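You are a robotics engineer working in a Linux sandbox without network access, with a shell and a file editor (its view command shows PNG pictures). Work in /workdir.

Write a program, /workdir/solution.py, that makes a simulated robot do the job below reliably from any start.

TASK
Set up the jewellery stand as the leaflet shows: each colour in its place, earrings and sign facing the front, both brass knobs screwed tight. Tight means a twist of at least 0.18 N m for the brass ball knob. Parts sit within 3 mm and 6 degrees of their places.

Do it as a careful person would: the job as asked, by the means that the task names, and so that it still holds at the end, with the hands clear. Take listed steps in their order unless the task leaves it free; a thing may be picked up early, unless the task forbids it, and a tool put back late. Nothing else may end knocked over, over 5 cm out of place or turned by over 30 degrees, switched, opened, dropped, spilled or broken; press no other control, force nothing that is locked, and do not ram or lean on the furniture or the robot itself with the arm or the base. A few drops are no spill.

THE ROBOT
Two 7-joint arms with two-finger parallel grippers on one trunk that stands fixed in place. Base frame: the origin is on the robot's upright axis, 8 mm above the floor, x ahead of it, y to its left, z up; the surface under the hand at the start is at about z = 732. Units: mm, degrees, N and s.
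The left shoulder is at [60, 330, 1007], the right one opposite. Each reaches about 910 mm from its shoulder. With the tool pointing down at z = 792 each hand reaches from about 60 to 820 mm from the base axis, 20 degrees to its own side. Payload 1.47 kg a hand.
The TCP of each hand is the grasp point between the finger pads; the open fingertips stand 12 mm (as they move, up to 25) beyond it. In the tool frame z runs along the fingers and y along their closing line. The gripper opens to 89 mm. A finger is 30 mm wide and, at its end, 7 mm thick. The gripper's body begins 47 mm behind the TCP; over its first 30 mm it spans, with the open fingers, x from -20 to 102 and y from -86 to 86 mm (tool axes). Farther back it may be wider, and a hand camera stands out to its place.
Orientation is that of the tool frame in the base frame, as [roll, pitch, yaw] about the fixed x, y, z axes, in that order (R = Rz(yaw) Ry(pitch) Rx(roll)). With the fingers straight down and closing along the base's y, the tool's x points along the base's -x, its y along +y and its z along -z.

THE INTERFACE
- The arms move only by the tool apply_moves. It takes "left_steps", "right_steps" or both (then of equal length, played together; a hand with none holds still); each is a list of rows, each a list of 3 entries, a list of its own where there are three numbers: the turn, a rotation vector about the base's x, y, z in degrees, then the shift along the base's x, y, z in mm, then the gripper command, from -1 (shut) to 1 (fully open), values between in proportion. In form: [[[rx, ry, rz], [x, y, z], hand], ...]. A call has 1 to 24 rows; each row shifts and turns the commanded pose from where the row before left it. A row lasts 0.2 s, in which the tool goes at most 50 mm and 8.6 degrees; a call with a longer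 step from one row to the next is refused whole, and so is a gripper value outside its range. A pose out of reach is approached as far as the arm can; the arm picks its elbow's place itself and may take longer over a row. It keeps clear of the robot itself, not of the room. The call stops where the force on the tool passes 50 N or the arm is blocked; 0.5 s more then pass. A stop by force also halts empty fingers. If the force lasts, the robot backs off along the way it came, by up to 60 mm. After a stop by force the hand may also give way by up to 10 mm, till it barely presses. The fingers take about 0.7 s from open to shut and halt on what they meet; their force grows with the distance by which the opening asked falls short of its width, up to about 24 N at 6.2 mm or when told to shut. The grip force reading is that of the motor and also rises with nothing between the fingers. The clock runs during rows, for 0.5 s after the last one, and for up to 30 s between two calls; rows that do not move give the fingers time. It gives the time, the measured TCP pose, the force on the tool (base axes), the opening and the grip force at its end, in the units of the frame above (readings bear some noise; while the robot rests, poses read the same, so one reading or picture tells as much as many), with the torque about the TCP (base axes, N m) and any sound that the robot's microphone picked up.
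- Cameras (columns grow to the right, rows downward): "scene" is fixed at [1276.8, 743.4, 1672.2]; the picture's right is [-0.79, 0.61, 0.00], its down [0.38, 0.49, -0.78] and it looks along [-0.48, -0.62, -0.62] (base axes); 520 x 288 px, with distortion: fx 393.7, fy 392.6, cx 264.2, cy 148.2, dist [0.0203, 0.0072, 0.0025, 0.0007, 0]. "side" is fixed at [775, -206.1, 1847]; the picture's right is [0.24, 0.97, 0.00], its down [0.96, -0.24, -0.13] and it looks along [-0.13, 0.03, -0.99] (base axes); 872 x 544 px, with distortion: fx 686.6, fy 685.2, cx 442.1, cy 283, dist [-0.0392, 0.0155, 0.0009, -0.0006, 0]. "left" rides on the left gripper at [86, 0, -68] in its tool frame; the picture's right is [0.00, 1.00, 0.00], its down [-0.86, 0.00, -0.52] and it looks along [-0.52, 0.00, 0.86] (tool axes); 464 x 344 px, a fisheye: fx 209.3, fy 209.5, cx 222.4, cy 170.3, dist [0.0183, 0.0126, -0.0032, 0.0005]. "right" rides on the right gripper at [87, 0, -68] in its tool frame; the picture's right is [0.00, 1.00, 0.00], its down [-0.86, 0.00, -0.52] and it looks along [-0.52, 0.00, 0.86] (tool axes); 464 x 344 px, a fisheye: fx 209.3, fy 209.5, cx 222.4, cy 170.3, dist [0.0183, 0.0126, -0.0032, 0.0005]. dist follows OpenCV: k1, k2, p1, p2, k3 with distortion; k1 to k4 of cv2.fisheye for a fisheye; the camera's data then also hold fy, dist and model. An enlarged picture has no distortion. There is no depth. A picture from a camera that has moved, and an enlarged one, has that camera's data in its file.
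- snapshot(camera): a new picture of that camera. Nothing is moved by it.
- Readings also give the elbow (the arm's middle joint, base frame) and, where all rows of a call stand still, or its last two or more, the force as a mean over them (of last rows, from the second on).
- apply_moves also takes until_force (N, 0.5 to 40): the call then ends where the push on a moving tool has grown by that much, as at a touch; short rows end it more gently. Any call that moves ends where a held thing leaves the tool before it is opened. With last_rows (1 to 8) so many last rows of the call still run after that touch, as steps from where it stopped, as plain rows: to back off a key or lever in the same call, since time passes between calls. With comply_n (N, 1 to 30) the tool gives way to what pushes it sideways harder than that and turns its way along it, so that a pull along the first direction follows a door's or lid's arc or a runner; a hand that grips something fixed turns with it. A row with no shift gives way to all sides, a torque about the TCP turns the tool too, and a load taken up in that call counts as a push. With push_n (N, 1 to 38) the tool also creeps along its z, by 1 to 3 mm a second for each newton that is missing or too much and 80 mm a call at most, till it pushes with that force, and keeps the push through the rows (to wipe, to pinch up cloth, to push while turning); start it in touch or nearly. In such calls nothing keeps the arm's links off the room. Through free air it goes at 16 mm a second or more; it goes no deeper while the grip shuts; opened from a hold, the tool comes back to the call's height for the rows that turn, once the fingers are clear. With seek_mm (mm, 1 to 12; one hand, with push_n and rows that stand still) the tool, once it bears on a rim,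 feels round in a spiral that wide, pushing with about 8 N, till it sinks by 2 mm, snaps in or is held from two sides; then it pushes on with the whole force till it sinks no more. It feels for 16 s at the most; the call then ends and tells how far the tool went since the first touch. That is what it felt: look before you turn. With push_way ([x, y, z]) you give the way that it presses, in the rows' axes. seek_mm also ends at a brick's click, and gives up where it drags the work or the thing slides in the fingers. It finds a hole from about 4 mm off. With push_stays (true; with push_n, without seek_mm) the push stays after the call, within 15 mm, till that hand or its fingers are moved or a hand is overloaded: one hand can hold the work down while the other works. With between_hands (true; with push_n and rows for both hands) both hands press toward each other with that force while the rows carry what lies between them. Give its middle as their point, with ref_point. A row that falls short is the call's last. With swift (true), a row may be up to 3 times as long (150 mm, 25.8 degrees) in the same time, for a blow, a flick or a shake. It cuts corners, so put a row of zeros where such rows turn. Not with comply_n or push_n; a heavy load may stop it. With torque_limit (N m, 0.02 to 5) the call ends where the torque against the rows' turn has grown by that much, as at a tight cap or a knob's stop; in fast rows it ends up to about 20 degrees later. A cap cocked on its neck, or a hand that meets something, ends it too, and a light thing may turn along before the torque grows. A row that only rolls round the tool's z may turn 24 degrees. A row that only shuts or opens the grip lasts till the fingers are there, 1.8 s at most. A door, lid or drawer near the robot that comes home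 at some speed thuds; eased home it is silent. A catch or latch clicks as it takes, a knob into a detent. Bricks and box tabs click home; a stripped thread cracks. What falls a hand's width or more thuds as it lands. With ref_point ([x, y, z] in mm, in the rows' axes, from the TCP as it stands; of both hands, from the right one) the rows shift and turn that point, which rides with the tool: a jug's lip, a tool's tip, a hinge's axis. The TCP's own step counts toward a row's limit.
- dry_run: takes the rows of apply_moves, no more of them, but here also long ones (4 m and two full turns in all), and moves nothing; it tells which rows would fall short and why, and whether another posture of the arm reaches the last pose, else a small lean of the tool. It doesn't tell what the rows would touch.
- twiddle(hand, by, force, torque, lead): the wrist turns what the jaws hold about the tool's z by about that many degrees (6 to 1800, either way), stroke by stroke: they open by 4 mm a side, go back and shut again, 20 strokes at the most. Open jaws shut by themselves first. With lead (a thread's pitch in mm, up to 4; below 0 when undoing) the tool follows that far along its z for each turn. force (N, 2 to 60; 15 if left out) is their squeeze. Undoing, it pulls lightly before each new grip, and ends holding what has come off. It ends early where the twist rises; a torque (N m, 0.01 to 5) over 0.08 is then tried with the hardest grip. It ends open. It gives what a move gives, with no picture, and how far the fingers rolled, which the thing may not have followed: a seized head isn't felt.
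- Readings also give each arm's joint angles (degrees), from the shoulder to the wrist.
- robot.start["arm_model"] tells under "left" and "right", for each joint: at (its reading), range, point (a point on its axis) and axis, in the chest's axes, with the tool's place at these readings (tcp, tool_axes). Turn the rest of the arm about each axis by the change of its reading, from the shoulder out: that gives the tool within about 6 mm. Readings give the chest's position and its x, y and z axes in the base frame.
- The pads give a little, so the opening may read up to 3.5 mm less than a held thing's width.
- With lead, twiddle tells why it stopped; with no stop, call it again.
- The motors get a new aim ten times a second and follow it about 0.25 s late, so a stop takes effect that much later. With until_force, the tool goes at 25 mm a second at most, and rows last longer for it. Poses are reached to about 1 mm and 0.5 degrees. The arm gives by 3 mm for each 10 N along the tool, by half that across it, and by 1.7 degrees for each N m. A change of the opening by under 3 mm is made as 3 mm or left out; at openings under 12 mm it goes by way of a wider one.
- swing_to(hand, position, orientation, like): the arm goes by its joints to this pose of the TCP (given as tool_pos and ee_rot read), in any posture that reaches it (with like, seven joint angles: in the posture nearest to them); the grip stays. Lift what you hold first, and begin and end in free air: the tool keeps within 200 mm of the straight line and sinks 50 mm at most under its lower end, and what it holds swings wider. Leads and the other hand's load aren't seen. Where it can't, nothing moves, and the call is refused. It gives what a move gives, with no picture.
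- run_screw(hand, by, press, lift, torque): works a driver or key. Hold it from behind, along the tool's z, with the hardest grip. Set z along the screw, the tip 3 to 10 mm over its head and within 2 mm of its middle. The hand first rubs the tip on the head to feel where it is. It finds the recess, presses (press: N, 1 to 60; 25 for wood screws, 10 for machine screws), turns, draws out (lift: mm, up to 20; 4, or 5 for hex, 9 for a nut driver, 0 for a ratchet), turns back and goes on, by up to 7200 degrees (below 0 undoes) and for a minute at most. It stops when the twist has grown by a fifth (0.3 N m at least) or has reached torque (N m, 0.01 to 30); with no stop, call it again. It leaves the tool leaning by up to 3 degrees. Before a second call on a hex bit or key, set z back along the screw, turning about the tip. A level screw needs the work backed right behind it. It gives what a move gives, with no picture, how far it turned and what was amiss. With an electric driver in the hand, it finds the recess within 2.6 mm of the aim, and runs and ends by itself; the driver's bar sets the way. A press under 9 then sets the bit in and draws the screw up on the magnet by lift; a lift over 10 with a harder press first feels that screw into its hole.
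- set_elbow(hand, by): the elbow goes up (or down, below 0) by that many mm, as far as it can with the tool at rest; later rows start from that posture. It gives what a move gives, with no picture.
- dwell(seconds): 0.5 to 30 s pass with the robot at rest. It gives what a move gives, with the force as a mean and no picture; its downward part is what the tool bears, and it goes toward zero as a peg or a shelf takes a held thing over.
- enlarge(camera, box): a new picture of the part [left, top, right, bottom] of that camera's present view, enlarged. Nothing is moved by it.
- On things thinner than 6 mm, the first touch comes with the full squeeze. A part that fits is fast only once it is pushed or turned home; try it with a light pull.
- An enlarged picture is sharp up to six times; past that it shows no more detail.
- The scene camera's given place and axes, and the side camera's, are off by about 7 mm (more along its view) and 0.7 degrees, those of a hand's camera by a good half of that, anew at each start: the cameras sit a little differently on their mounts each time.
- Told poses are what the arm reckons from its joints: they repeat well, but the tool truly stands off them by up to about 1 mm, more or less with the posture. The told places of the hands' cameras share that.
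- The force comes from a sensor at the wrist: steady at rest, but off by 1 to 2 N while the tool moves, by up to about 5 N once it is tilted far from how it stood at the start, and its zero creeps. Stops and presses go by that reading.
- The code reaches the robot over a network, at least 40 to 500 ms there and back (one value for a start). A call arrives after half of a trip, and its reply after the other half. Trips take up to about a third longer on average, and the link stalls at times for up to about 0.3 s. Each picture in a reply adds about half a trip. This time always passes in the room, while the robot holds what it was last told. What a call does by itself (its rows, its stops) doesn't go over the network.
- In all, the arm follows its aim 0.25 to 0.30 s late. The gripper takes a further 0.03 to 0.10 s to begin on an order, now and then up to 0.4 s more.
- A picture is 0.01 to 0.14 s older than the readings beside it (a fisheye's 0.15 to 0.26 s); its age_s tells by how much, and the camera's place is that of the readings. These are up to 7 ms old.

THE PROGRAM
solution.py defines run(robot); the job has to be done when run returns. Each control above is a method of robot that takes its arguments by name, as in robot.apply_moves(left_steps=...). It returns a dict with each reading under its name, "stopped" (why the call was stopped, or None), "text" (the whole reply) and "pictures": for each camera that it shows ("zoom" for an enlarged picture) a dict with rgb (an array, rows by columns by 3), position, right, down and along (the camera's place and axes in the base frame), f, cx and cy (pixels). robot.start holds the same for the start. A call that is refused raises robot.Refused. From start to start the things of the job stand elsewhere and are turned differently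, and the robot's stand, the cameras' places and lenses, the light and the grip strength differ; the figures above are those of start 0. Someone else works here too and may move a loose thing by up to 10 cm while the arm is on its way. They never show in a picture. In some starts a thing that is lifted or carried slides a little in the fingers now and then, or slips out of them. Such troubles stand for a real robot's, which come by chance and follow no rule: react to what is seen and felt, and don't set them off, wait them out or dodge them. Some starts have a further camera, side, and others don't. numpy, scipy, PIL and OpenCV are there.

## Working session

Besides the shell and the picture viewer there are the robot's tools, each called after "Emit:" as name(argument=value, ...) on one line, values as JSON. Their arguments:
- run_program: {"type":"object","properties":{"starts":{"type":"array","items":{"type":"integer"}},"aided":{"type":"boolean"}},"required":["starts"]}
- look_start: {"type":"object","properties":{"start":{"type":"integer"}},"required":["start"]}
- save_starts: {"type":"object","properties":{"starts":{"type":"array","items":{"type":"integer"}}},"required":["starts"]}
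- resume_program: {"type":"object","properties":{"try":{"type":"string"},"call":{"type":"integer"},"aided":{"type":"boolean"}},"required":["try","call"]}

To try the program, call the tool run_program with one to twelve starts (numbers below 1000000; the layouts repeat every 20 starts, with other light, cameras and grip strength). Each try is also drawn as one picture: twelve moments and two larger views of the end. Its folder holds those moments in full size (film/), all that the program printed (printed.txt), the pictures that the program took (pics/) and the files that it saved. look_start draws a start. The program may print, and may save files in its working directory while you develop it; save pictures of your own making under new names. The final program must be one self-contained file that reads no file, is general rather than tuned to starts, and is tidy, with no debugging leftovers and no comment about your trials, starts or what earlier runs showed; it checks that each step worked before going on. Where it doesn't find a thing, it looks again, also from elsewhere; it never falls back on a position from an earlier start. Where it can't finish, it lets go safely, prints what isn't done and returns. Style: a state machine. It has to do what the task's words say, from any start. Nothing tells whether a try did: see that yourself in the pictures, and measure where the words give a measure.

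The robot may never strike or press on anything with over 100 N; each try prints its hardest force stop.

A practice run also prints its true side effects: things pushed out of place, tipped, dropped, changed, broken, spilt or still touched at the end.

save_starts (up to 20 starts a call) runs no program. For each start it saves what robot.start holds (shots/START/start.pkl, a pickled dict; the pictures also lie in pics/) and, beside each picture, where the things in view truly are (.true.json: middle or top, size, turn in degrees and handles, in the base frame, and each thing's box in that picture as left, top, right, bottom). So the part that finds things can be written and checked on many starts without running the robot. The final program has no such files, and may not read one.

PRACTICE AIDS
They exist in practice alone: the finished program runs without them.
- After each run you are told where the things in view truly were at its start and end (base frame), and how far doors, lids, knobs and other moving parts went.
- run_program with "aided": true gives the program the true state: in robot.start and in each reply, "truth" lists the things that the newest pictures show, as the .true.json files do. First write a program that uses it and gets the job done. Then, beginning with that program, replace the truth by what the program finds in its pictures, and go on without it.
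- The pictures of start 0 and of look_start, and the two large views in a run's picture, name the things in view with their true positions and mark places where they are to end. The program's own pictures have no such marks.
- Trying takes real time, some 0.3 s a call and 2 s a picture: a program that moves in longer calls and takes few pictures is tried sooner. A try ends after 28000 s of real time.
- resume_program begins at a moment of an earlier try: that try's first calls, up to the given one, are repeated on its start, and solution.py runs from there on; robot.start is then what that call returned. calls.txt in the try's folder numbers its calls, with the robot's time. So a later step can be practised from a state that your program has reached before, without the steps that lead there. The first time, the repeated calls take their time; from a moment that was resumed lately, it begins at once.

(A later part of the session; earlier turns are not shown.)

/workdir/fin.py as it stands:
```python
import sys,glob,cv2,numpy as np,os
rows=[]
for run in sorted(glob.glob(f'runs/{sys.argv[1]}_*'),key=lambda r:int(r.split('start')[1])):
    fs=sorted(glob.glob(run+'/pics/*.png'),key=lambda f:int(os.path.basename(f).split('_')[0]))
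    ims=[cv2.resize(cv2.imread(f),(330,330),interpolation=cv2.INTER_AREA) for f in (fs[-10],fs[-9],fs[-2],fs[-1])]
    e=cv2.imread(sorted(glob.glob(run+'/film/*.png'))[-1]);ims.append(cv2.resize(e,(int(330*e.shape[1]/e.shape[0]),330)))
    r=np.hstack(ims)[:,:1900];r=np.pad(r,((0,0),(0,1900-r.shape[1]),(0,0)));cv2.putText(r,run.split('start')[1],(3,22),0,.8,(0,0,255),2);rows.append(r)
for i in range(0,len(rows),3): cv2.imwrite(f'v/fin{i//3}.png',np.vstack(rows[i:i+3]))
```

Emit:
run_program(starts=[386,372,373,374,375,376])

```text
start 386: the program ran to its end; ended at 2825 s after 1105 calls; force stops 0; side effects: none; picture: runs/067_start386/film.png
truly, at the start (base frame, mm): cream display plinth middle [744.0, 31.0, 752.0], turned 99.0 degrees; square brass post middle [735.0, -466.0, 798.0], turned 98.0 degrees; square brass post middle [726.0, -407.0, 798.0], turned 98.0 degrees; walnut bridge middle [846.0, -334.0, 770.0], turned 98.0 degrees; grey ring cone middle [637.0, -392.0, 750.0], turned -61.0 degrees; wide gold ring middle [670.0, 305.0, 760.0], turned 99.0 degrees; pink earring card middle [586.0, 429.0, 777.0], turned 99.0 degrees; green brooch pad middle [735.0, 364.0, 767.0], turned 99.0 degrees; grey ring cone middle [699.0, -155.0, 750.0], turned 62.0 degrees; wide red ring middle [662.0, 356.0, 760.0], turned 99.0 degrees; blue earring card middle [615.0, 255.0, 777.0], turned 99.0 degrees; purple brooch pad middle [758.0, 436.0, 767.0], turned 16.0 degrees; grey ring cone middle [610.0, -274.0, 750.0], turned -83.0 degrees; wide teal ring middle [674.0, 207.0, 751.0], turned 37.0 degrees; yellow earring card middle [600.0, 342.0, 777.0], turned 99.0 degrees; orange brooch pad middle [749.0, 280.0, 767.0], turned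 99.0 degrees
truly, at the end (base frame, mm): cream display plinth middle [744.0, 31.0, 752.0], turned 99.0 degrees; square brass post middle [659.0, 140.0, 804.0], turned 97.0 degrees; square brass post middle [698.0, -100.0, 804.0], turned 97.0 degrees; walnut bridge middle [679.0, 21.0, 842.0], turned 99.0 degrees; grey ring cone middle [680.0, 21.0, 865.0], turned 148.0 degrees; wide gold ring middle [690.0, -41.0, 863.0], turned 45.0 degrees; pink earring card middle [756.0, -43.0, 783.0], turned 99.0 degrees; green brooch pad middle [821.0, -68.0, 769.0], turned 99.0 degrees; grey ring cone middle [670.0, 82.0, 865.0], turned 160.0 degrees; wide red ring middle [680.0, 20.0, 863.0], turned 76.0 degrees; blue earring card middle [744.0, 30.0, 783.0], turned 99.0 degrees; purple brooch pad middle [809.0, 1.0, 769.0], turned -81.0 degrees; grey ring cone middle [690.0, -41.0, 865.0], turned 54.0 degrees; wide teal ring middle [670.0, 82.0, 863.0], turned 113.0 degrees; yellow earring card middle [732.0, 104.0, 783.0], turned 99.0 degrees; orange brooch pad middle [798.0, 70.0, 769.0], turned 99.0 degrees
knob 2: tightened with 0.37 N m
knob 1: tightened with 0.37 N m
The stand is set up.

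start 372: the program ran to its end; ended at 2154 s after 838 calls; force stops 0; side effects: none; picture: runs/067_start372/film.png
truly, at the start (base frame, mm): cream display plinth middle [731.0, 106.0, 760.0], turned 90.0 degrees; square brass post middle [695.0, -336.0, 806.0], turned 95.0 degrees; square brass post middle [690.0, -276.0, 806.0], turned 95.0 degrees; walnut bridge middle [814.0, -211.0, 778.0], turned 95.0 degrees; grey ring cone middle [705.0, -435.0, 758.0], turned 128.0 degrees; wide gold ring middle [705.0, 396.0, 768.0], turned -173.0 degrees; pink earring card middle [624.0, 532.0, 785.0], turned 93.0 degrees; green brooch pad middle [788.0, 470.0, 775.0], turned -127.0 degrees; grey ring cone middle [602.0, -267.0, 774.0], turned 56.0 degrees; wide red ring middle [692.0, 452.0, 768.0], turned 93.0 degrees; blue earring card middle [634.0, 356.0, 785.0], turned 93.0 degrees; purple brooch pad middle [761.0, 537.0, 775.0], turned 93.0 degrees; grey ring cone middle [622.0, -89.0, 774.0], turned -136.0 degrees; wide teal ring middle [718.0, 301.0, 752.0], turned 154.0 degrees; yellow earring card middle [629.0, 444.0, 785.0], turned 93.0 degrees; orange brooch pad middle [771.0, 367.0, 775.0], turned 93.0 degrees
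truly, at the end (base frame, mm): cream display plinth middle [731.0, 106.0, 760.0], turned 90.0 degrees; square brass post middle [666.0, -16.0, 812.0], turned 88.0 degrees; square brass post middle [664.0, 228.0, 812.0], turned 88.0 degrees; walnut bridge middle [665.0, 106.0, 850.0], turned 91.0 degrees; grey ring cone middle [667.0, 44.0, 873.0], turned 112.0 degrees; wide gold ring middle [666.0, 44.0, 871.0], turned 164.0 degrees; pink earring card middle [732.0, 31.0, 791.0], turned 90.0 degrees; green brooch pad middle [792.0, -3.0, 777.0], turned -180.0 degrees; grey ring cone middle [664.0, 168.0, 873.0], turned 164.0 degrees; wide red ring middle [666.0, 104.0, 871.0], turned 69.0 degrees; blue earring card middle [731.0, 107.0, 791.0], turned 90.0 degrees; purple brooch pad middle [791.0, 66.0, 777.0], turned 90.0 degrees; grey ring cone middle [666.0, 105.0, 873.0], turned -149.0 degrees; wide teal ring middle [665.0, 168.0, 871.0], turned -132.0 degrees; yellow earring card middle [731.0, 181.0, 791.0], turned 90.0 degrees; orange brooch pad middle [790.0, 137.0, 777.0], turned 90.0 degrees
knob 2: tightened with 0.27 N m
knob 1: tightened with 0.34 N m
ring 1: the gold ring has slipped out of the fingers
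pad 2: the purple pad has slipped out of the fingers
The stand is set up.

start 373: the program ran to its end; ended at 1682 s after 754 calls; force stops 0; side effects: none; picture: runs/067_start373/film.png
truly, at the start (base frame, mm): cream display plinth middle [696.0, 158.0, 754.0], turned 98.0 degrees; square brass post middle [681.0, -309.0, 800.0], turned 98.0 degrees; square brass post middle [672.0, -249.0, 800.0], turned 98.0 degrees; walnut bridge middle [792.0, -177.0, 772.0], turned 98.0 degrees; grey ring cone middle [718.0, -358.0, 768.0], turned -139.0 degrees; wide gold ring middle [614.0, 440.0, 762.0], turned -16.0 degrees; pink earring card middle [547.0, 559.0, 779.0], turned 98.0 degrees; green brooch pad middle [695.0, 491.0, 769.0], turned 98.0 degrees; grey ring cone middle [624.0, -287.0, 768.0], turned -149.0 degrees; wide red ring middle [621.0, 485.0, 762.0], turned 98.0 degrees; blue earring card middle [572.0, 385.0, 779.0], turned 98.0 degrees; purple brooch pad middle [717.0, 551.0, 769.0], turned -90.0 degrees; grey ring cone middle [648.0, -30.0, 768.0], turned 158.0 degrees; wide teal ring middle [639.0, 357.0, 762.0], turned -17.0 degrees; yellow earring card middle [559.0, 472.0, 779.0], turned 98.0 degrees; orange brooch pad middle [707.0, 407.0, 769.0], turned 98.0 degrees
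truly, at the end (base frame, mm): cream display plinth middle [696.0, 158.0, 754.0], turned 98.0 degrees; square brass post middle [648.0, 28.0, 806.0], turned 96.0 degrees; square brass post middle [613.0, 270.0, 806.0], turned 96.0 degrees; walnut bridge middle [632.0, 149.0, 844.0], turned 98.0 degrees; grey ring cone middle [640.0, 88.0, 867.0], turned -18.0 degrees; wide gold ring middle [640.0, 87.0, 865.0], turned -82.0 degrees; pink earring card middle [707.0, 84.0, 785.0], turned 98.0 degrees; green brooch pad middle [771.0, 58.0, 771.0], turned 8.0 degrees; grey ring cone middle [623.0, 211.0, 867.0], turned -136.0 degrees; wide red ring middle [631.0, 148.0, 865.0], turned 77.0 degrees; blue earring card middle [696.0, 158.0, 785.0], turned 98.0 degrees; purple brooch pad middle [761.0, 127.0, 771.0], turned -82.0 degrees; grey ring cone middle [632.0, 149.0, 867.0], turned 128.0 degrees; wide teal ring middle [624.0, 210.0, 865.0], turned -33.0 degrees; yellow earring card middle [686.0, 232.0, 785.0], turned 98.0 degrees; orange brooch pad middle [751.0, 196.0, 771.0], turned 99.0 degrees
knob 2: tightened with 0.30 N m
knob 1: tightened with 0.26 N m
The stand is set up.

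start 374: the program ran to its end; ended at 1754 s after 820 calls; force stops 0; side effects: none; picture: runs/067_start374/film.png
truly, at the start (base frame, mm): cream display plinth middle [698.0, 193.0, 745.0], turned 103.0 degrees; square brass post middle [787.0, -254.0, 792.0], turned 106.0 degrees; square brass post middle [771.0, -196.0, 792.0], turned 106.0 degrees; walnut bridge middle [880.0, -108.0, 763.0], turned 106.0 degrees; grey ring cone middle [649.0, -48.0, 743.0], turned 101.0 degrees; wide gold ring middle [678.0, 473.0, 754.0], turned 100.0 degrees; pink earring card middle [593.0, 596.0, 770.0], turned 100.0 degrees; green brooch pad middle [743.0, 532.0, 761.0], turned 100.0 degrees; grey ring cone middle [697.0, -281.0, 760.0], turned 17.0 degrees; wide red ring middle [669.0, 524.0, 754.0], turned 100.0 degrees; blue earring card middle [622.0, 423.0, 770.0], turned 100.0 degrees; purple brooch pad middle [721.0, 581.0, 761.0], turned -171.0 degrees; grey ring cone middle [641.0, -135.0, 760.0], turned -38.0 degrees; wide teal ring middle [686.0, 421.0, 754.0], turned 100.0 degrees; yellow earring card middle [608.0, 510.0, 770.0], turned 100.0 degrees; orange brooch pad middle [757.0, 449.0, 761.0], turned 100.0 degrees
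truly, at the end (base frame, mm): cream display plinth middle [698.0, 193.0, 745.0], turned 103.0 degrees; square brass post middle [607.0, 297.0, 798.0], turned 101.0 degrees; square brass post middle [661.0, 59.0, 798.0], turned 100.0 degrees; walnut bridge middle [635.0, 179.0, 835.0], turned 103.0 degrees; grey ring cone middle [649.0, 119.0, 859.0], turned 27.0 degrees; wide gold ring middle [649.0, 118.0, 857.0], turned 43.0 degrees; pink earring card middle [715.0, 120.0, 776.0], turned 103.0 degrees; green brooch pad middle [782.0, 99.0, 763.0], turned 12.0 degrees; grey ring cone middle [635.0, 179.0, 859.0], turned 21.0 degrees; wide red ring middle [635.0, 178.0, 857.0], turned 66.0 degrees; blue earring card middle [699.0, 192.0, 776.0], turned 103.0 degrees; purple brooch pad middle [766.0, 167.0, 763.0], turned -167.0 degrees; grey ring cone middle [622.0, 239.0, 859.0], turned 40.0 degrees; wide teal ring middle [621.0, 238.0, 857.0], turned 60.0 degrees; yellow earring card middle [682.0, 266.0, 776.0], turned 103.0 degrees; orange brooch pad middle [750.0, 235.0, 763.0], turned 103.0 degrees
bridge 1: the walnut bridge is taking many moves
knob 2: tightened with 0.31 N m
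knob 1: tightened with 0.38 N m
ring 3: the teal ring is no longer where it was
The stand is set up.

start 375: the program ran to its end; ended at 1901 s after 826 calls; force stops 0; side effects: none; picture: runs/067_start375/film.png
truly, at the start (base frame, mm): cream display plinth middle [700.0, 42.0, 751.0], turned 96.0 degrees; square brass post middle [710.0, -400.0, 797.0], turned 96.0 degrees; square brass post middle [704.0, -340.0, 797.0], turned 96.0 degrees; walnut bridge middle [827.0, -273.0, 769.0], turned 96.0 degrees; grey ring cone middle [612.0, -223.0, 749.0], turned 111.0 degrees; wide gold ring middle [647.0, 337.0, 759.0], turned 99.0 degrees; pink earring card middle [564.0, 462.0, 776.0], turned 99.0 degrees; green brooch pad middle [713.0, 396.0, 766.0], turned 99.0 degrees; grey ring cone middle [620.0, -368.0, 749.0], turned 105.0 degrees; wide red ring middle [619.0, 394.0, 759.0], turned 12.0 degrees; blue earring card middle [591.0, 288.0, 776.0], turned 99.0 degrees; purple brooch pad middle [740.0, 464.0, 766.0], turned 118.0 degrees; grey ring cone middle [606.0, -187.0, 749.0], turned 140.0 degrees; wide teal ring middle [655.0, 286.0, 759.0], turned 99.0 degrees; yellow earring card middle [578.0, 375.0, 776.0], turned 99.0 degrees; orange brooch pad middle [726.0, 312.0, 766.0], turned 99.0 degrees
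truly, at the end (base frame, mm): cream display plinth middle [700.0, 42.0, 751.0], turned 96.0 degrees; square brass post middle [621.0, 156.0, 803.0], turned 94.0 degrees; square brass post middle [648.0, -87.0, 803.0], turned 94.0 degrees; walnut bridge middle [635.0, 35.0, 841.0], turned 97.0 degrees; grey ring cone middle [627.0, 97.0, 864.0], turned -39.0 degrees; wide gold ring middle [642.0, -27.0, 862.0], turned 73.0 degrees; pink earring card middle [708.0, -32.0, 782.0], turned 96.0 degrees; green brooch pad middle [771.0, -61.0, 768.0], turned -174.0 degrees; grey ring cone middle [635.0, 36.0, 864.0], turned -14.0 degrees; wide red ring middle [635.0, 35.0, 862.0], turned -26.0 degrees; blue earring card middle [700.0, 42.0, 782.0], turned 96.0 degrees; purple brooch pad middle [763.0, 9.0, 768.0], turned 97.0 degrees; grey ring cone middle [642.0, -26.0, 864.0], turned -85.0 degrees; wide teal ring middle [628.0, 96.0, 862.0], turned 81.0 degrees; yellow earring card middle [692.0, 116.0, 782.0], turned 96.0 degrees; orange brooch pad middle [756.0, 78.0, 768.0], turned 96.0 degrees
knob 2: tightened with 0.27 N m
knob 1: tightened with 0.28 N m
cone 3: no grip takes the grey cone to its place for now
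ring 1: no grip takes the gold ring to its place for now
card 1: the pink card has slipped out of the fingers
The stand is set up.

start 376: the program ran to its end; ended at 1674 s after 803 calls; force stops 0; side effects: none; picture: runs/067_start376/film.png
truly, at the start (base frame, mm): cream display plinth middle [677.0, 51.0, 744.0], turned 88.0 degrees; square brass post middle [603.0, -408.0, 791.0], turned 91.0 degrees; square brass post middle [603.0, -348.0, 791.0], turned 91.0 degrees; walnut bridge middle [731.0, -292.0, 762.0], turned 91.0 degrees; grey ring cone middle [524.0, -408.0, 759.0], turned 157.0 degrees; wide gold ring middle [660.0, 334.0, 752.0], turned 88.0 degrees; pink earring card middle [602.0, 472.0, 769.0], turned 88.0 degrees; green brooch pad middle [742.0, 390.0, 760.0], turned 110.0 degrees; grey ring cone middle [529.0, -335.0, 759.0], turned 103.0 degrees; wide red ring middle [662.0, 386.0, 752.0], turned 88.0 degrees; blue earring card middle [596.0, 296.0, 769.0], turned 88.0 degrees; purple brooch pad middle [739.0, 464.0, 760.0], turned 88.0 degrees; grey ring cone middle [585.0, -113.0, 752.0], turned -19.0 degrees; wide teal ring middle [658.0, 282.0, 752.0], turned 88.0 degrees; yellow earring card middle [599.0, 384.0, 769.0], turned 88.0 degrees; orange brooch pad middle [732.0, 294.0, 760.0], turned 88.0 degrees
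truly, at the end (base frame, mm): cream display plinth middle [677.0, 51.0, 744.0], turned 88.0 degrees; square brass post middle [616.0, 176.0, 797.0], turned 86.0 degrees; square brass post middle [606.0, -68.0, 797.0], turned 86.0 degrees; walnut bridge middle [612.0, 53.0, 834.0], turned 88.0 degrees; grey ring cone middle [612.0, 52.0, 858.0], turned -163.0 degrees; wide gold ring middle [609.0, -9.0, 855.0], turned 43.0 degrees; pink earring card middle [674.0, -24.0, 775.0], turned 88.0 degrees; green brooch pad middle [733.0, -62.0, 762.0], turned 178.0 degrees; grey ring cone middle [614.0, 115.0, 858.0], turned -167.0 degrees; wide red ring middle [611.0, 52.0, 855.0], turned -44.0 degrees; blue earring card middle [677.0, 51.0, 775.0], turned 88.0 degrees; purple brooch pad middle [736.0, 8.0, 762.0], turned 88.0 degrees; grey ring cone middle [609.0, -10.0, 858.0], turned 35.0 degrees; wide teal ring middle [614.0, 115.0, 855.0], turned 42.0 degrees; yellow earring card middle [680.0, 126.0, 775.0], turned 88.0 degrees; orange brooch pad middle [738.0, 79.0, 762.0], turned 88.0 degrees
knob 2: the gold knob has slipped out of the fingers
knob 2: tightened with 0.34 N m
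knob 1: tightened with 0.29 N m
ring 2: the red ring has slipped out of the fingers
card 3: the yellow card has slipped out of the fingers
The stand is set up.
```

```bash
cd /workdir && python3 fin.py 067; cat chk.py; cat <<'E' | python3 chk.py
386 744 31 99 659 140 698 -100 679 21 680 21 690 -41 756 -43 821 -68 670 82 680 20 744 30 809 1 690 -41 670 82 732 104 798 70
372 731 106 90 666 -16 664 228 665 106 667 44 666 44 732 31 792 -3 664 168 666 104 731 107 791 66 666 105 665 168 731 181 790 137
373 696 158 98 648 28 613 270 632 149 640 88 640 87 707 84 771 58 623 211 631 148 696 158 761 127 632 149 624 210 686 232 751 196
374 698 193 103 607 297 661 59 635 179 649 119 649 118 715 120 782 99 635 179 635 178 699 192 766 167 622 239 621 238 682 266 750 235
375 700 42 96 621 156 648 -87 635 35 627 97 642 -27 708 -32 771 -61 635 36 635 35 700 42 763 9 642 -26 628 96 692 116 756 78
376 677 51 88 616 176 606 -68 612 53 612 52 609 -9 674 -24 733 -62 614 115 611 52 677 51 736 8 609 -10 614 115 680 126 738 79
E
```

```text
import numpy as np,sys
np.set_printoptions(precision=1,suppress=True,linewidth=200)
N=['post','post','bridge']+['cone','ring','card','pad']*3
P={'post':[(-66,-122),(-66,122)],'bridge':[(-66,0)],'cone':[(-66,y) for y in(-62,0,62)],'card':[(-4*0,y) for y in(-75,0,75)],'pad':[(60,y) for y in(-110,-40,30)]};P['ring']=P['cone']
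for l in sys.stdin:
    if not l.strip(): continue
    v=[float(x) for x in l.split()];s,p,a=v[0],np.array(v[1:3]),v[3];q=np.reshape(v[4:],(-1,2))-p
    def offs(a):
        r=np.radians(a-90);loc=q@np.array([[np.cos(r),-np.sin(r)],[np.sin(r),np.cos(r)]])
        return np.array([min((x-np.array(c) for c in (P[n] if n in('post','bridge','cone') else [P[n][(i-3)//4]])),key=np.linalg.norm) for i,(n,x) in enumerate(zip(N,loc))])
    o=offs(a);d=np.linalg.norm(o,axis=1);cones=q[[3,7,11]]
    print(int(s),{n:round(float(max(x for m,x in zip(N,d) if m==n)),1) for n in P},'ring-cone',round(max(np.linalg.norm(cones-r,axis=1).min() for r in q[[4,8,12]]),1),'bridge',o[2])
386 {'post': 1.4, 'bridge': 0.4, 'cone': 1.6, 'card': 1.1, 'pad': 0.6, 'ring': 1.6} ring-cone 1.0 bridge [0.2 0.3]
372 {'post': 1.0, 'bridge': 0.0, 'cone': 2.0, 'card': 1.0, 'pad': 1.4, 'ring': 2.2} ring-cone 1.0 bridge [0. 0.]
373 {'post': 0.8, 'bridge': 1.4, 'cone': 1.4, 'card': 0.6, 'pad': 0.6, 'ring': 2.0} ring-cone 1.4 bridge [ 1.4 -0. ]
374 {'post': 0.8, 'bridge': 1.6, 'cone': 2.3, 'card': 1.4, 'pad': 0.9, 'ring': 1.4} ring-cone 1.4 bridge [1.5 0.5]
375 {'post': 1.2, 'bridge': 0.6, 'cone': 1.3, 'card': 0.6, 'pad': 1.0, 'ring': 1.2} ring-cone 1.4 bridge [ 0.6 -0.2]
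376 {'post': 1.0, 'bridge': 1.0, 'cone': 1.6, 'card': 0.4, 'pad': 1.0, 'ring': 1.3} ring-cone 1.0 bridge [ 1.  -0.3]
```

View /workdir/v/fin0.png

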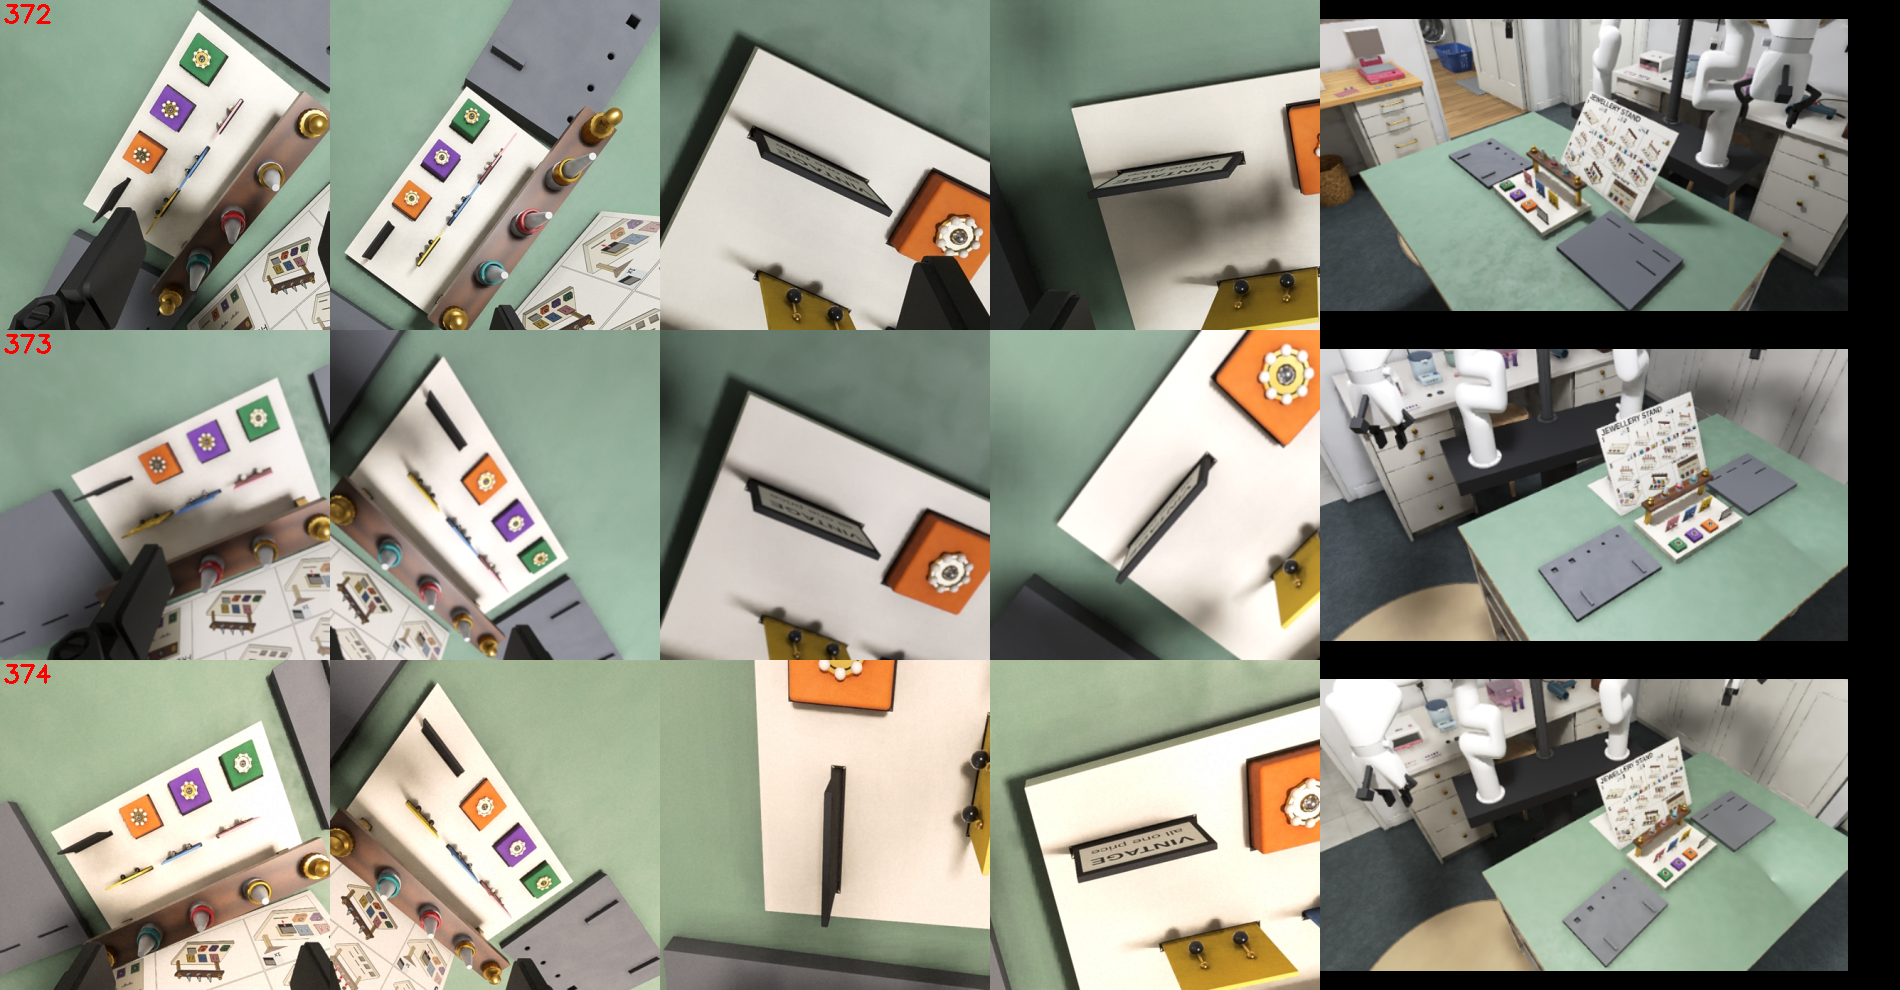

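View /workdir/v/fin1.png

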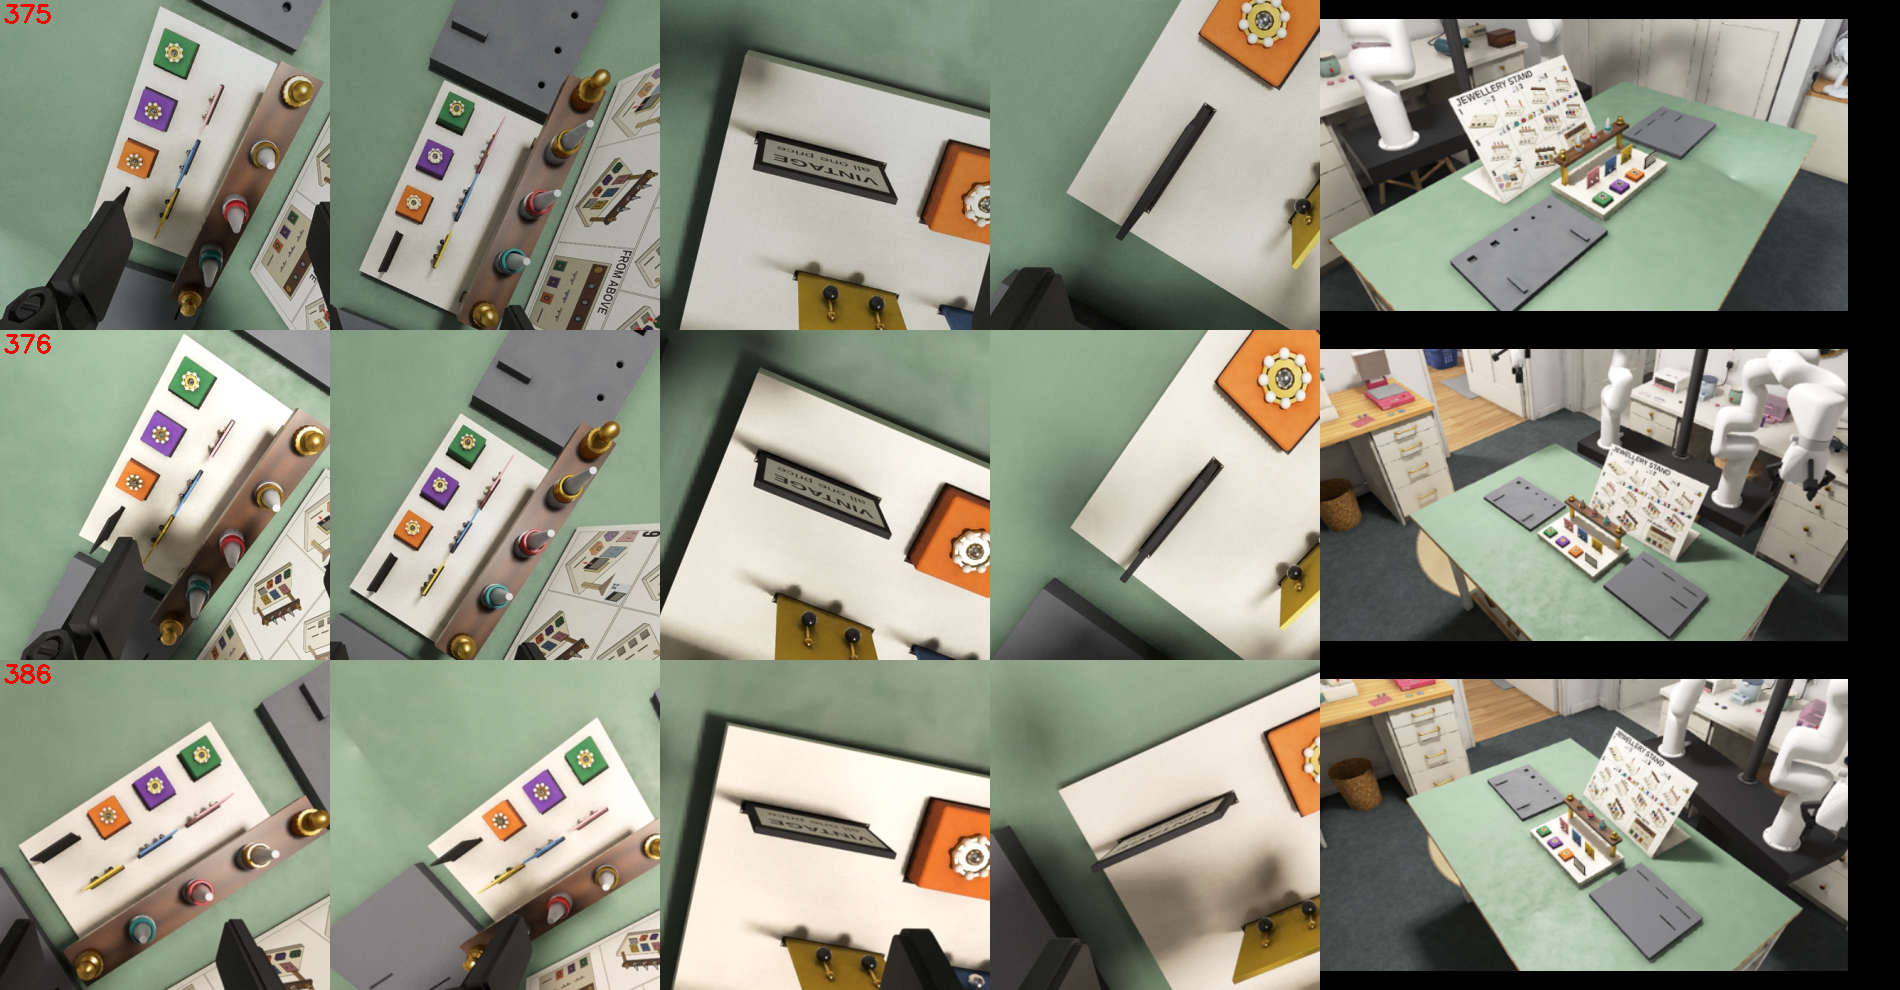

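Emit:
run_program(starts=[377,378,379,360,361,362])

```text
start 377: the program ran to its end; ended at 1754 s after 790 calls; force stops 0; side effects: none; picture: runs/068_start377/film.png
truly, at the start (base frame, mm): cream display plinth middle [715.0, 22.0, 749.0], turned 101.0 degrees; square brass post middle [755.0, -428.0, 795.0], turned 104.0 degrees; square brass post middle [741.0, -370.0, 795.0], turned 104.0 degrees; walnut bridge middle [853.0, -285.0, 767.0], turned 104.0 degrees; grey ring cone middle [650.0, -310.0, 763.0], turned -160.0 degrees; wide gold ring middle [636.0, 294.0, 757.0], turned 101.0 degrees; pink earring card middle [549.0, 416.0, 774.0], turned 101.0 degrees; green brooch pad middle [700.0, 355.0, 764.0], turned 101.0 degrees; grey ring cone middle [710.0, -502.0, 763.0], turned 48.0 degrees; wide red ring middle [613.0, 338.0, 757.0], turned -39.0 degrees; blue earring card middle [581.0, 243.0, 774.0], turned 101.0 degrees; purple brooch pad middle [684.0, 439.0, 764.0], turned 101.0 degrees; grey ring cone middle [662.0, -376.0, 763.0], turned -59.0 degrees; wide teal ring middle [645.0, 243.0, 757.0], turned 101.0 degrees; yellow earring card middle [565.0, 330.0, 774.0], turned 101.0 degrees; orange brooch pad middle [715.0, 272.0, 764.0], turned 101.0 degrees
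truly, at the end (base frame, mm): cream display plinth middle [715.0, 22.0, 749.0], turned 101.0 degrees; square brass post middle [628.0, 130.0, 801.0], turned 99.0 degrees; square brass post middle [673.0, -110.0, 801.0], turned 98.0 degrees; walnut bridge middle [650.0, 9.0, 839.0], turned 100.0 degrees; grey ring cone middle [639.0, 71.0, 862.0], turned -8.0 degrees; wide gold ring middle [662.0, -51.0, 860.0], turned 85.0 degrees; pink earring card middle [729.0, -51.0, 780.0], turned 101.0 degrees; green brooch pad middle [795.0, -75.0, 766.0], turned 101.0 degrees; grey ring cone middle [661.0, -51.0, 862.0], turned 66.0 degrees; wide red ring middle [650.0, 10.0, 860.0], turned -71.0 degrees; blue earring card middle [715.0, 22.0, 780.0], turned 101.0 degrees; purple brooch pad middle [782.0, -6.0, 766.0], turned -170.0 degrees; grey ring cone middle [650.0, 10.0, 862.0], turned -30.0 degrees; wide teal ring middle [640.0, 70.0, 860.0], turned 74.0 degrees; yellow earring card middle [702.0, 97.0, 780.0], turned 101.0 degrees; orange brooch pad middle [768.0, 63.0, 766.0], turned 100.0 degrees
post 2: the gold post does not come up freely
bridge 1: the walnut bridge is taking many moves
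knob 2: tightened with 0.31 N m
knob 1: tightened with 0.26 N m
The stand is set up.

start 378: the program ran to its end; ended at 1853 s after 770 calls; force stops 0; side effects: none; picture: runs/068_start378/film.png
truly, at the start (base frame, mm): cream display plinth middle [694.0, -108.0, 753.0], turned 86.0 degrees; square brass post middle [578.0, -561.0, 799.0], turned 86.0 degrees; square brass post middle [582.0, -501.0, 799.0], turned 86.0 degrees; walnut bridge middle [715.0, -456.0, 771.0], turned 86.0 degrees; grey ring cone middle [586.0, -278.0, 767.0], turned 94.0 degrees; wide gold ring middle [687.0, 175.0, 761.0], turned 86.0 degrees; pink earring card middle [635.0, 315.0, 778.0], turned 86.0 degrees; green brooch pad middle [764.0, 217.0, 768.0], turned 86.0 degrees; grey ring cone middle [591.0, -387.0, 774.0], turned 86.0 degrees; wide red ring middle [691.0, 227.0, 761.0], turned 86.0 degrees; blue earring card middle [621.0, 140.0, 778.0], turned 86.0 degrees; purple brooch pad middle [771.0, 302.0, 768.0], turned 86.0 degrees; grey ring cone middle [529.0, -566.0, 767.0], turned -164.0 degrees; wide teal ring middle [683.0, 123.0, 761.0], turned 86.0 degrees; yellow earring card middle [628.0, 227.0, 778.0], turned 86.0 degrees; orange brooch pad middle [758.0, 132.0, 768.0], turned 86.0 degrees
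truly, at the end (base frame, mm): cream display plinth middle [694.0, -109.0, 753.0], turned 86.0 degrees; square brass post middle [637.0, 18.0, 805.0], turned 83.0 degrees; square brass post middle [619.0, -225.0, 805.0], turned 83.0 degrees; walnut bridge middle [629.0, -103.0, 843.0], turned 86.0 degrees; grey ring cone middle [624.0, -164.0, 866.0], turned -159.0 degrees; wide gold ring middle [624.0, -165.0, 864.0], turned 86.0 degrees; pink earring card middle [688.0, -184.0, 784.0], turned 86.0 degrees; green brooch pad middle [745.0, -223.0, 770.0], turned 86.0 degrees; grey ring cone middle [634.0, -41.0, 866.0], turned 116.0 degrees; wide red ring middle [629.0, -103.0, 864.0], turned 62.0 degrees; blue earring card middle [694.0, -109.0, 784.0], turned 86.0 degrees; purple brooch pad middle [751.0, -153.0, 770.0], turned 85.0 degrees; grey ring cone middle [629.0, -103.0, 866.0], turned -138.0 degrees; wide teal ring middle [634.0, -42.0, 864.0], turned 69.0 degrees; yellow earring card middle [700.0, -34.0, 784.0], turned 86.0 degrees; orange brooch pad middle [756.0, -83.0, 770.0], turned 86.0 degrees
knob 2: tightened with 0.34 N m
knob 1: tightened with 0.33 N m
The stand is set up.

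start 379: the program ran to its end; ended at 2097 s after 905 calls; force stops 0; side effects: none; picture: runs/068_start379/film.png
truly, at the start (base frame, mm): cream display plinth middle [678.0, -31.0, 745.0], turned 90.0 degrees; square brass post middle [682.0, -496.0, 792.0], turned 95.0 degrees; square brass post middle [676.0, -436.0, 792.0], turned 95.0 degrees; walnut bridge middle [800.0, -370.0, 763.0], turned 95.0 degrees; grey ring cone middle [579.0, -310.0, 743.0], turned 119.0 degrees; wide gold ring middle [684.0, 254.0, 753.0], turned 90.0 degrees; pink earring card middle [621.0, 390.0, 770.0], turned 90.0 degrees; green brooch pad middle [758.0, 303.0, 761.0], turned 90.0 degrees; grey ring cone middle [590.0, -357.0, 743.0], turned 97.0 degrees; wide red ring middle [665.0, 320.0, 753.0], turned 77.0 degrees; blue earring card middle [622.0, 214.0, 770.0], turned 90.0 degrees; purple brooch pad middle [758.0, 388.0, 761.0], turned 90.0 degrees; grey ring cone middle [585.0, -230.0, 760.0], turned 150.0 degrees; wide teal ring middle [685.0, 202.0, 753.0], turned 90.0 degrees; yellow earring card middle [621.0, 302.0, 770.0], turned 90.0 degrees; orange brooch pad middle [759.0, 218.0, 761.0], turned 90.0 degrees
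truly, at the end (base frame, mm): cream display plinth middle [678.0, -31.0, 745.0], turned 90.0 degrees; square brass post middle [612.0, 91.0, 798.0], turned 88.0 degrees; square brass post middle [612.0, -153.0, 798.0], turned 88.0 degrees; walnut bridge middle [611.0, -31.0, 835.0], turned 90.0 degrees; grey ring cone middle [611.0, -32.0, 859.0], turned -25.0 degrees; wide gold ring middle [613.0, -94.0, 856.0], turned 52.0 degrees; pink earring card middle [678.0, -106.0, 776.0], turned 90.0 degrees; green brooch pad middle [738.0, -141.0, 763.0], turned 90.0 degrees; grey ring cone middle [612.0, -93.0, 859.0], turned -26.0 degrees; wide red ring middle [612.0, -31.0, 856.0], turned 29.0 degrees; blue earring card middle [678.0, -31.0, 776.0], turned 90.0 degrees; purple brooch pad middle [738.0, -70.0, 763.0], turned 90.0 degrees; grey ring cone middle [611.0, 31.0, 859.0], turned 151.0 degrees; wide teal ring middle [612.0, 31.0, 856.0], turned 73.0 degrees; yellow earring card middle [678.0, 44.0, 776.0], turned 90.0 degrees; orange brooch pad middle [737.0, 0.0, 763.0], turned 90.0 degrees
knob 2: tightened with 0.29 N m
knob 1: tightened with 0.40 N m
The stand is set up.

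start 360: the program ran to its end; ended at 2082 s after 974 calls; force stops 0; side effects: none; picture: runs/068_start360/film.png
truly, at the start (base frame, mm): cream display plinth middle [667.0, -87.0, 762.0], turned 88.0 degrees; square brass post middle [579.0, -564.0, 808.0], turned 88.0 degrees; square brass post middle [581.0, -504.0, 808.0], turned 88.0 degrees; walnut bridge middle [711.0, -453.0, 780.0], turned 88.0 degrees; grey ring cone middle [517.0, -538.0, 776.0], turned -50.0 degrees; wide gold ring middle [648.0, 195.0, 770.0], turned 88.0 degrees; pink earring card middle [590.0, 333.0, 787.0], turned 88.0 degrees; green brooch pad middle [724.0, 241.0, 777.0], turned 88.0 degrees; grey ring cone middle [653.0, -263.0, 776.0], turned -92.0 degrees; wide red ring middle [650.0, 247.0, 770.0], turned 88.0 degrees; blue earring card middle [584.0, 157.0, 787.0], turned 88.0 degrees; purple brooch pad middle [727.0, 326.0, 777.0], turned 88.0 degrees; grey ring cone middle [491.0, -395.0, 760.0], turned 37.0 degrees; wide teal ring middle [632.0, 96.0, 754.0], turned 16.0 degrees; yellow earring card middle [587.0, 245.0, 787.0], turned 88.0 degrees; orange brooch pad middle [721.0, 156.0, 777.0], turned 88.0 degrees
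truly, at the end (base frame, mm): cream display plinth middle [637.0, -80.0, 762.0], turned 88.0 degrees; square brass post middle [575.0, 44.0, 814.0], turned 86.0 degrees; square brass post middle [567.0, -200.0, 814.0], turned 86.0 degrees; walnut bridge middle [571.0, -77.0, 852.0], turned 88.0 degrees; grey ring cone middle [572.0, -77.0, 875.0], turned -8.0 degrees; wide gold ring middle [570.0, -139.0, 873.0], turned 43.0 degrees; pink earring card middle [635.0, -156.0, 793.0], turned 88.0 degrees; green brooch pad middle [693.0, -192.0, 779.0], turned 88.0 degrees; grey ring cone middle [574.0, -15.0, 875.0], turned -134.0 degrees; wide red ring middle [571.0, -78.0, 873.0], turned 49.0 degrees; blue earring card middle [637.0, -81.0, 793.0], turned 88.0 degrees; purple brooch pad middle [696.0, -122.0, 779.0], turned -2.0 degrees; grey ring cone middle [570.0, -139.0, 875.0], turned 131.0 degrees; wide teal ring middle [574.0, -16.0, 873.0], turned 78.0 degrees; yellow earring card middle [639.0, -6.0, 793.0], turned 88.0 degrees; orange brooch pad middle [697.0, -52.0, 779.0], turned 88.0 degrees
post 2: the plinth is no longer where it was
knob 2: tightened with 0.31 N m
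knob 1: tightened with 0.29 N m
card 2: the blue card is no longer where it was
The stand is set up.

start 361: the program ran to its end; ended at 2297 s after 972 calls; force stops 0; side effects: none; picture: runs/068_start361/film.png
truly, at the start (base frame, mm): cream display plinth middle [709.0, 45.0, 744.0], turned 101.0 degrees; square brass post middle [718.0, -400.0, 790.0], turned 98.0 degrees; square brass post middle [709.0, -341.0, 790.0], turned 98.0 degrees; walnut bridge middle [829.0, -268.0, 762.0], turned 98.0 degrees; grey ring cone middle [795.0, -442.0, 758.0], turned 161.0 degrees; wide gold ring middle [656.0, 339.0, 752.0], turned 98.0 degrees; pink earring card middle [574.0, 464.0, 769.0], turned 98.0 degrees; green brooch pad middle [722.0, 397.0, 759.0], turned 98.0 degrees; grey ring cone middle [603.0, -321.0, 742.0], turned -78.0 degrees; wide red ring middle [656.0, 378.0, 752.0], turned 32.0 degrees; blue earring card middle [599.0, 290.0, 769.0], turned 98.0 degrees; purple brooch pad middle [710.0, 481.0, 759.0], turned 98.0 degrees; grey ring cone middle [635.0, -224.0, 758.0], turned -97.0 degrees; wide teal ring middle [650.0, 236.0, 743.0], turned 1.0 degrees; yellow earring card middle [587.0, 377.0, 769.0], turned 98.0 degrees; orange brooch pad middle [734.0, 313.0, 759.0], turned 98.0 degrees
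truly, at the end (base frame, mm): cream display plinth middle [709.0, 45.0, 744.0], turned 101.0 degrees; square brass post middle [622.0, 153.0, 796.0], turned 9.0 degrees; square brass post middle [667.0, -86.0, 796.0], turned 99.0 degrees; walnut bridge middle [644.0, 34.0, 834.0], turned 101.0 degrees; grey ring cone middle [645.0, 34.0, 857.0], turned -102.0 degrees; wide gold ring middle [656.0, -28.0, 855.0], turned 113.0 degrees; pink earring card middle [723.0, -28.0, 775.0], turned 101.0 degrees; green brooch pad middle [789.0, -51.0, 761.0], turned -170.0 degrees; grey ring cone middle [656.0, -27.0, 857.0], turned 39.0 degrees; wide red ring middle [645.0, 34.0, 855.0], turned -5.0 degrees; blue earring card middle [709.0, 45.0, 775.0], turned 101.0 degrees; purple brooch pad middle [776.0, 17.0, 761.0], turned 10.0 degrees; grey ring cone middle [633.0, 95.0, 857.0], turned -64.0 degrees; wide teal ring middle [633.0, 95.0, 855.0], turned -161.0 degrees; yellow earring card middle [696.0, 119.0, 775.0], turned 101.0 degrees; orange brooch pad middle [763.0, 86.0, 761.0], turned 100.0 degrees
post 2: the gold post has slipped out of the fingers
post 2: the gold post is no longer where it was
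post 2: the gold post is taking many moves
knob 2: tightened with 0.31 N m
knob 1: tightened with 0.30 N m
The stand is set up.

start 362: the program ran to its end; ended at 2347 s after 993 calls; force stops 0; side effects: none; picture: runs/068_start362/film.png
truly, at the start (base frame, mm): cream display plinth middle [734.0, -105.0, 746.0], turned 88.0 degrees; square brass post middle [639.0, -594.0, 793.0], turned 76.0 degrees; square brass post middle [653.0, -535.0, 793.0], turned 76.0 degrees; walnut bridge middle [791.0, -512.0, 764.0], turned 76.0 degrees; grey ring cone middle [591.0, -394.0, 744.0], turned -139.0 degrees; wide gold ring middle [719.0, 178.0, 755.0], turned 88.0 degrees; pink earring card middle [662.0, 317.0, 771.0], turned 88.0 degrees; green brooch pad middle [795.0, 223.0, 762.0], turned 88.0 degrees; grey ring cone middle [583.0, -494.0, 761.0], turned 179.0 degrees; wide red ring middle [707.0, 219.0, 755.0], turned 91.0 degrees; blue earring card middle [654.0, 141.0, 771.0], turned 88.0 degrees; purple brooch pad middle [798.0, 308.0, 762.0], turned 88.0 degrees; grey ring cone middle [651.0, -296.0, 761.0], turned 12.0 degrees; wide teal ring middle [698.0, 115.0, 755.0], turned 131.0 degrees; yellow earring card middle [658.0, 229.0, 771.0], turned 88.0 degrees; orange brooch pad middle [791.0, 138.0, 762.0], turned 88.0 degrees
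truly, at the end (base frame, mm): cream display plinth middle [734.0, -105.0, 746.0], turned 88.0 degrees; square brass post middle [674.0, 20.0, 799.0], turned 87.0 degrees; square brass post middle [663.0, -224.0, 799.0], turned 85.0 degrees; walnut bridge middle [668.0, -101.0, 836.0], turned 88.0 degrees; grey ring cone middle [666.0, -163.0, 860.0], turned -106.0 degrees; wide gold ring middle [666.0, -164.0, 858.0], turned 93.0 degrees; pink earring card middle [732.0, -180.0, 777.0], turned 88.0 degrees; green brooch pad middle [790.0, -217.0, 764.0], turned -3.0 degrees; grey ring cone middle [671.0, -39.0, 860.0], turned -134.0 degrees; wide red ring middle [668.0, -102.0, 858.0], turned 48.0 degrees; blue earring card middle [735.0, -105.0, 777.0], turned 88.0 degrees; purple brooch pad middle [793.0, -147.0, 764.0], turned 178.0 degrees; grey ring cone middle [669.0, -101.0, 860.0], turned -7.0 degrees; wide teal ring middle [672.0, -40.0, 858.0], turned 118.0 degrees; yellow earring card middle [738.0, -29.0, 777.0], turned 88.0 degrees; orange brooch pad middle [796.0, -77.0, 764.0], turned 178.0 degrees
knob 2: tightened with 0.29 N m
knob 1: tightened with 0.31 N m
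card 1: no grip takes the pink card to its place for now
The stand is set up.
```

```bash
cd /workdir && python3 fin.py 068; cat <<'E' | python3 chk.py
377 715 22 101 628 130 673 -110 650 9 639 71 662 -51 729 -51 795 -75 661 -51 650 10 715 22 782 -6 650 10 640 70 702 97 768 63
378 694 -109 86 637 18 619 -225 629 -103 624 -164 624 -165 688 -184 745 -223 634 -41 629 -103 694 -109 751 -153 629 -103 634 -42 700 -34 756 -83
379 678 -31 90 612 91 612 -153 611 -31 611 -32 613 -94 678 -106 738 -141 612 -93 612 -31 678 -31 738 -70 611 31 612 31 678 44 737 0
360 637 -80 88 575 44 567 -200 571 -77 572 -77 570 -139 635 -156 693 -192 574 -15 571 -78 637 -81 696 -122 570 -139 574 -16 639 -6 697 -52
361 709 45 101 622 153 667 -86 644 34 645 34 656 -28 723 -28 789 -51 656 -27 645 34 709 45 776 17 633 95 633 95 696 119 763 86
362 734 -105 88 674 20 663 -224 668 -101 666 -163 666 -164 732 -180 790 -217 671 -39 668 -102 735 -105 793 -147 669 -101 672 -40 738 -29 796 -77
E
sed -n 44,84p runs/068_start360/calls.txt | tr '\n' ';'; ls runs/068_start360/pics/*.png | awk -F/ '{print $NF}' | sort -n | head -40 | tr '\n' ' '
```

```text
377 {'post': 1.4, 'bridge': 0.5, 'cone': 1.1, 'card': 1.9, 'pad': 0.5, 'ring': 1.6} ring-cone 1.4 bridge [-0.3 -0.4]
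378 {'post': 1.3, 'bridge': 1.6, 'cone': 2.3, 'card': 0.8, 'pad': 1.2, 'ring': 1.6} ring-cone 1.0 bridge [0.7 1.5]
379 {'post': 0.0, 'bridge': 1.0, 'cone': 1.4, 'card': 0.0, 'pad': 1.4, 'ring': 1.4} ring-cone 1.4 bridge [-1.  0.]
360 {'post': 0.4, 'bridge': 0.7, 'cone': 1.3, 'card': 1.2, 'pad': 1.0, 'ring': 1.3} ring-cone 1.4 bridge [-0.1  0.7]
361 {'post': 1.4, 'bridge': 1.6, 'cone': 1.8, 'card': 1.4, 'pad': 0.8, 'ring': 1.8} ring-cone 1.0 bridge [0.1 1.6]
362 {'post': 1.9, 'bridge': 1.7, 'cone': 1.9, 'card': 1.7, 'pad': 1.0, 'ring': 1.9} ring-cone 1.4 bridge [-0.1  1.7]
44 87.3 s swing_to;45 92.2 s apply_moves;46 92.3 s enlarge;47 96.7 s apply_moves;48 96.8 s enlarge;49 131.8 s apply_moves;50 133.1 s apply_moves;51 134.0 s swing_to;52 139.3 s apply_moves;53 139.3 s enlarge;54 145.0 s apply_moves;55 145.0 s enlarge;56 151.3 s apply_moves;57 157.2 s apply_moves;58 158.2 s apply_moves;59 159.4 s swing_to;60 165.3 s apply_moves;61 165.3 s enlarge;62 168.3 s apply_moves;63 169.8 s apply_moves;64 171.4 s apply_moves;65 173.2 s apply_moves;66 178.6 s apply_moves;67 178.6 s enlarge;68 178.8 s snapshot;69 181.3 s apply_moves;70 182.8 s apply_moves;71 185.0 s apply_moves;72 187.8 s apply_moves;73 189.2 s apply_moves;74 189.3 s enlarge;75 193.7 s apply_moves;76 193.8 s enlarge;77 200.2 s apply_moves;78 201.4 s apply_moves;79 202.3 s swing_to;80 205.6 s apply_moves;81 205.6 s enlarge;82 209.5 s apply_moves;83 209.5 s enlarge;84 211.3 s apply_moves;000_left.png 000_right.png 000_scene.png 000_side.png 011_zoom.png 014_zoom.png 015_left.png 018_left.png 024_zoom.png 028_zoom.png 029_right.png 031_right.png 036_zoom.png 038_zoom.png 045_zoom.png 047_zoom.png 050_zoom.png 052_zoom.png 059_zoom.png 061_zoom.png 068_zoom.png 070_zoom.png 078_zoom.png 086_zoom.png 087_left.png 094_zoom.png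 096_zoom.png 102_zoom.png 104_zoom.png 108_zoom.png 116_zoom.png 117_right.png 121_zoom.png 122_right.png 140_zoom.png 143_zoom.png 144_left.png 146_left.png 152_zoom.png 155_zoom.png 
```

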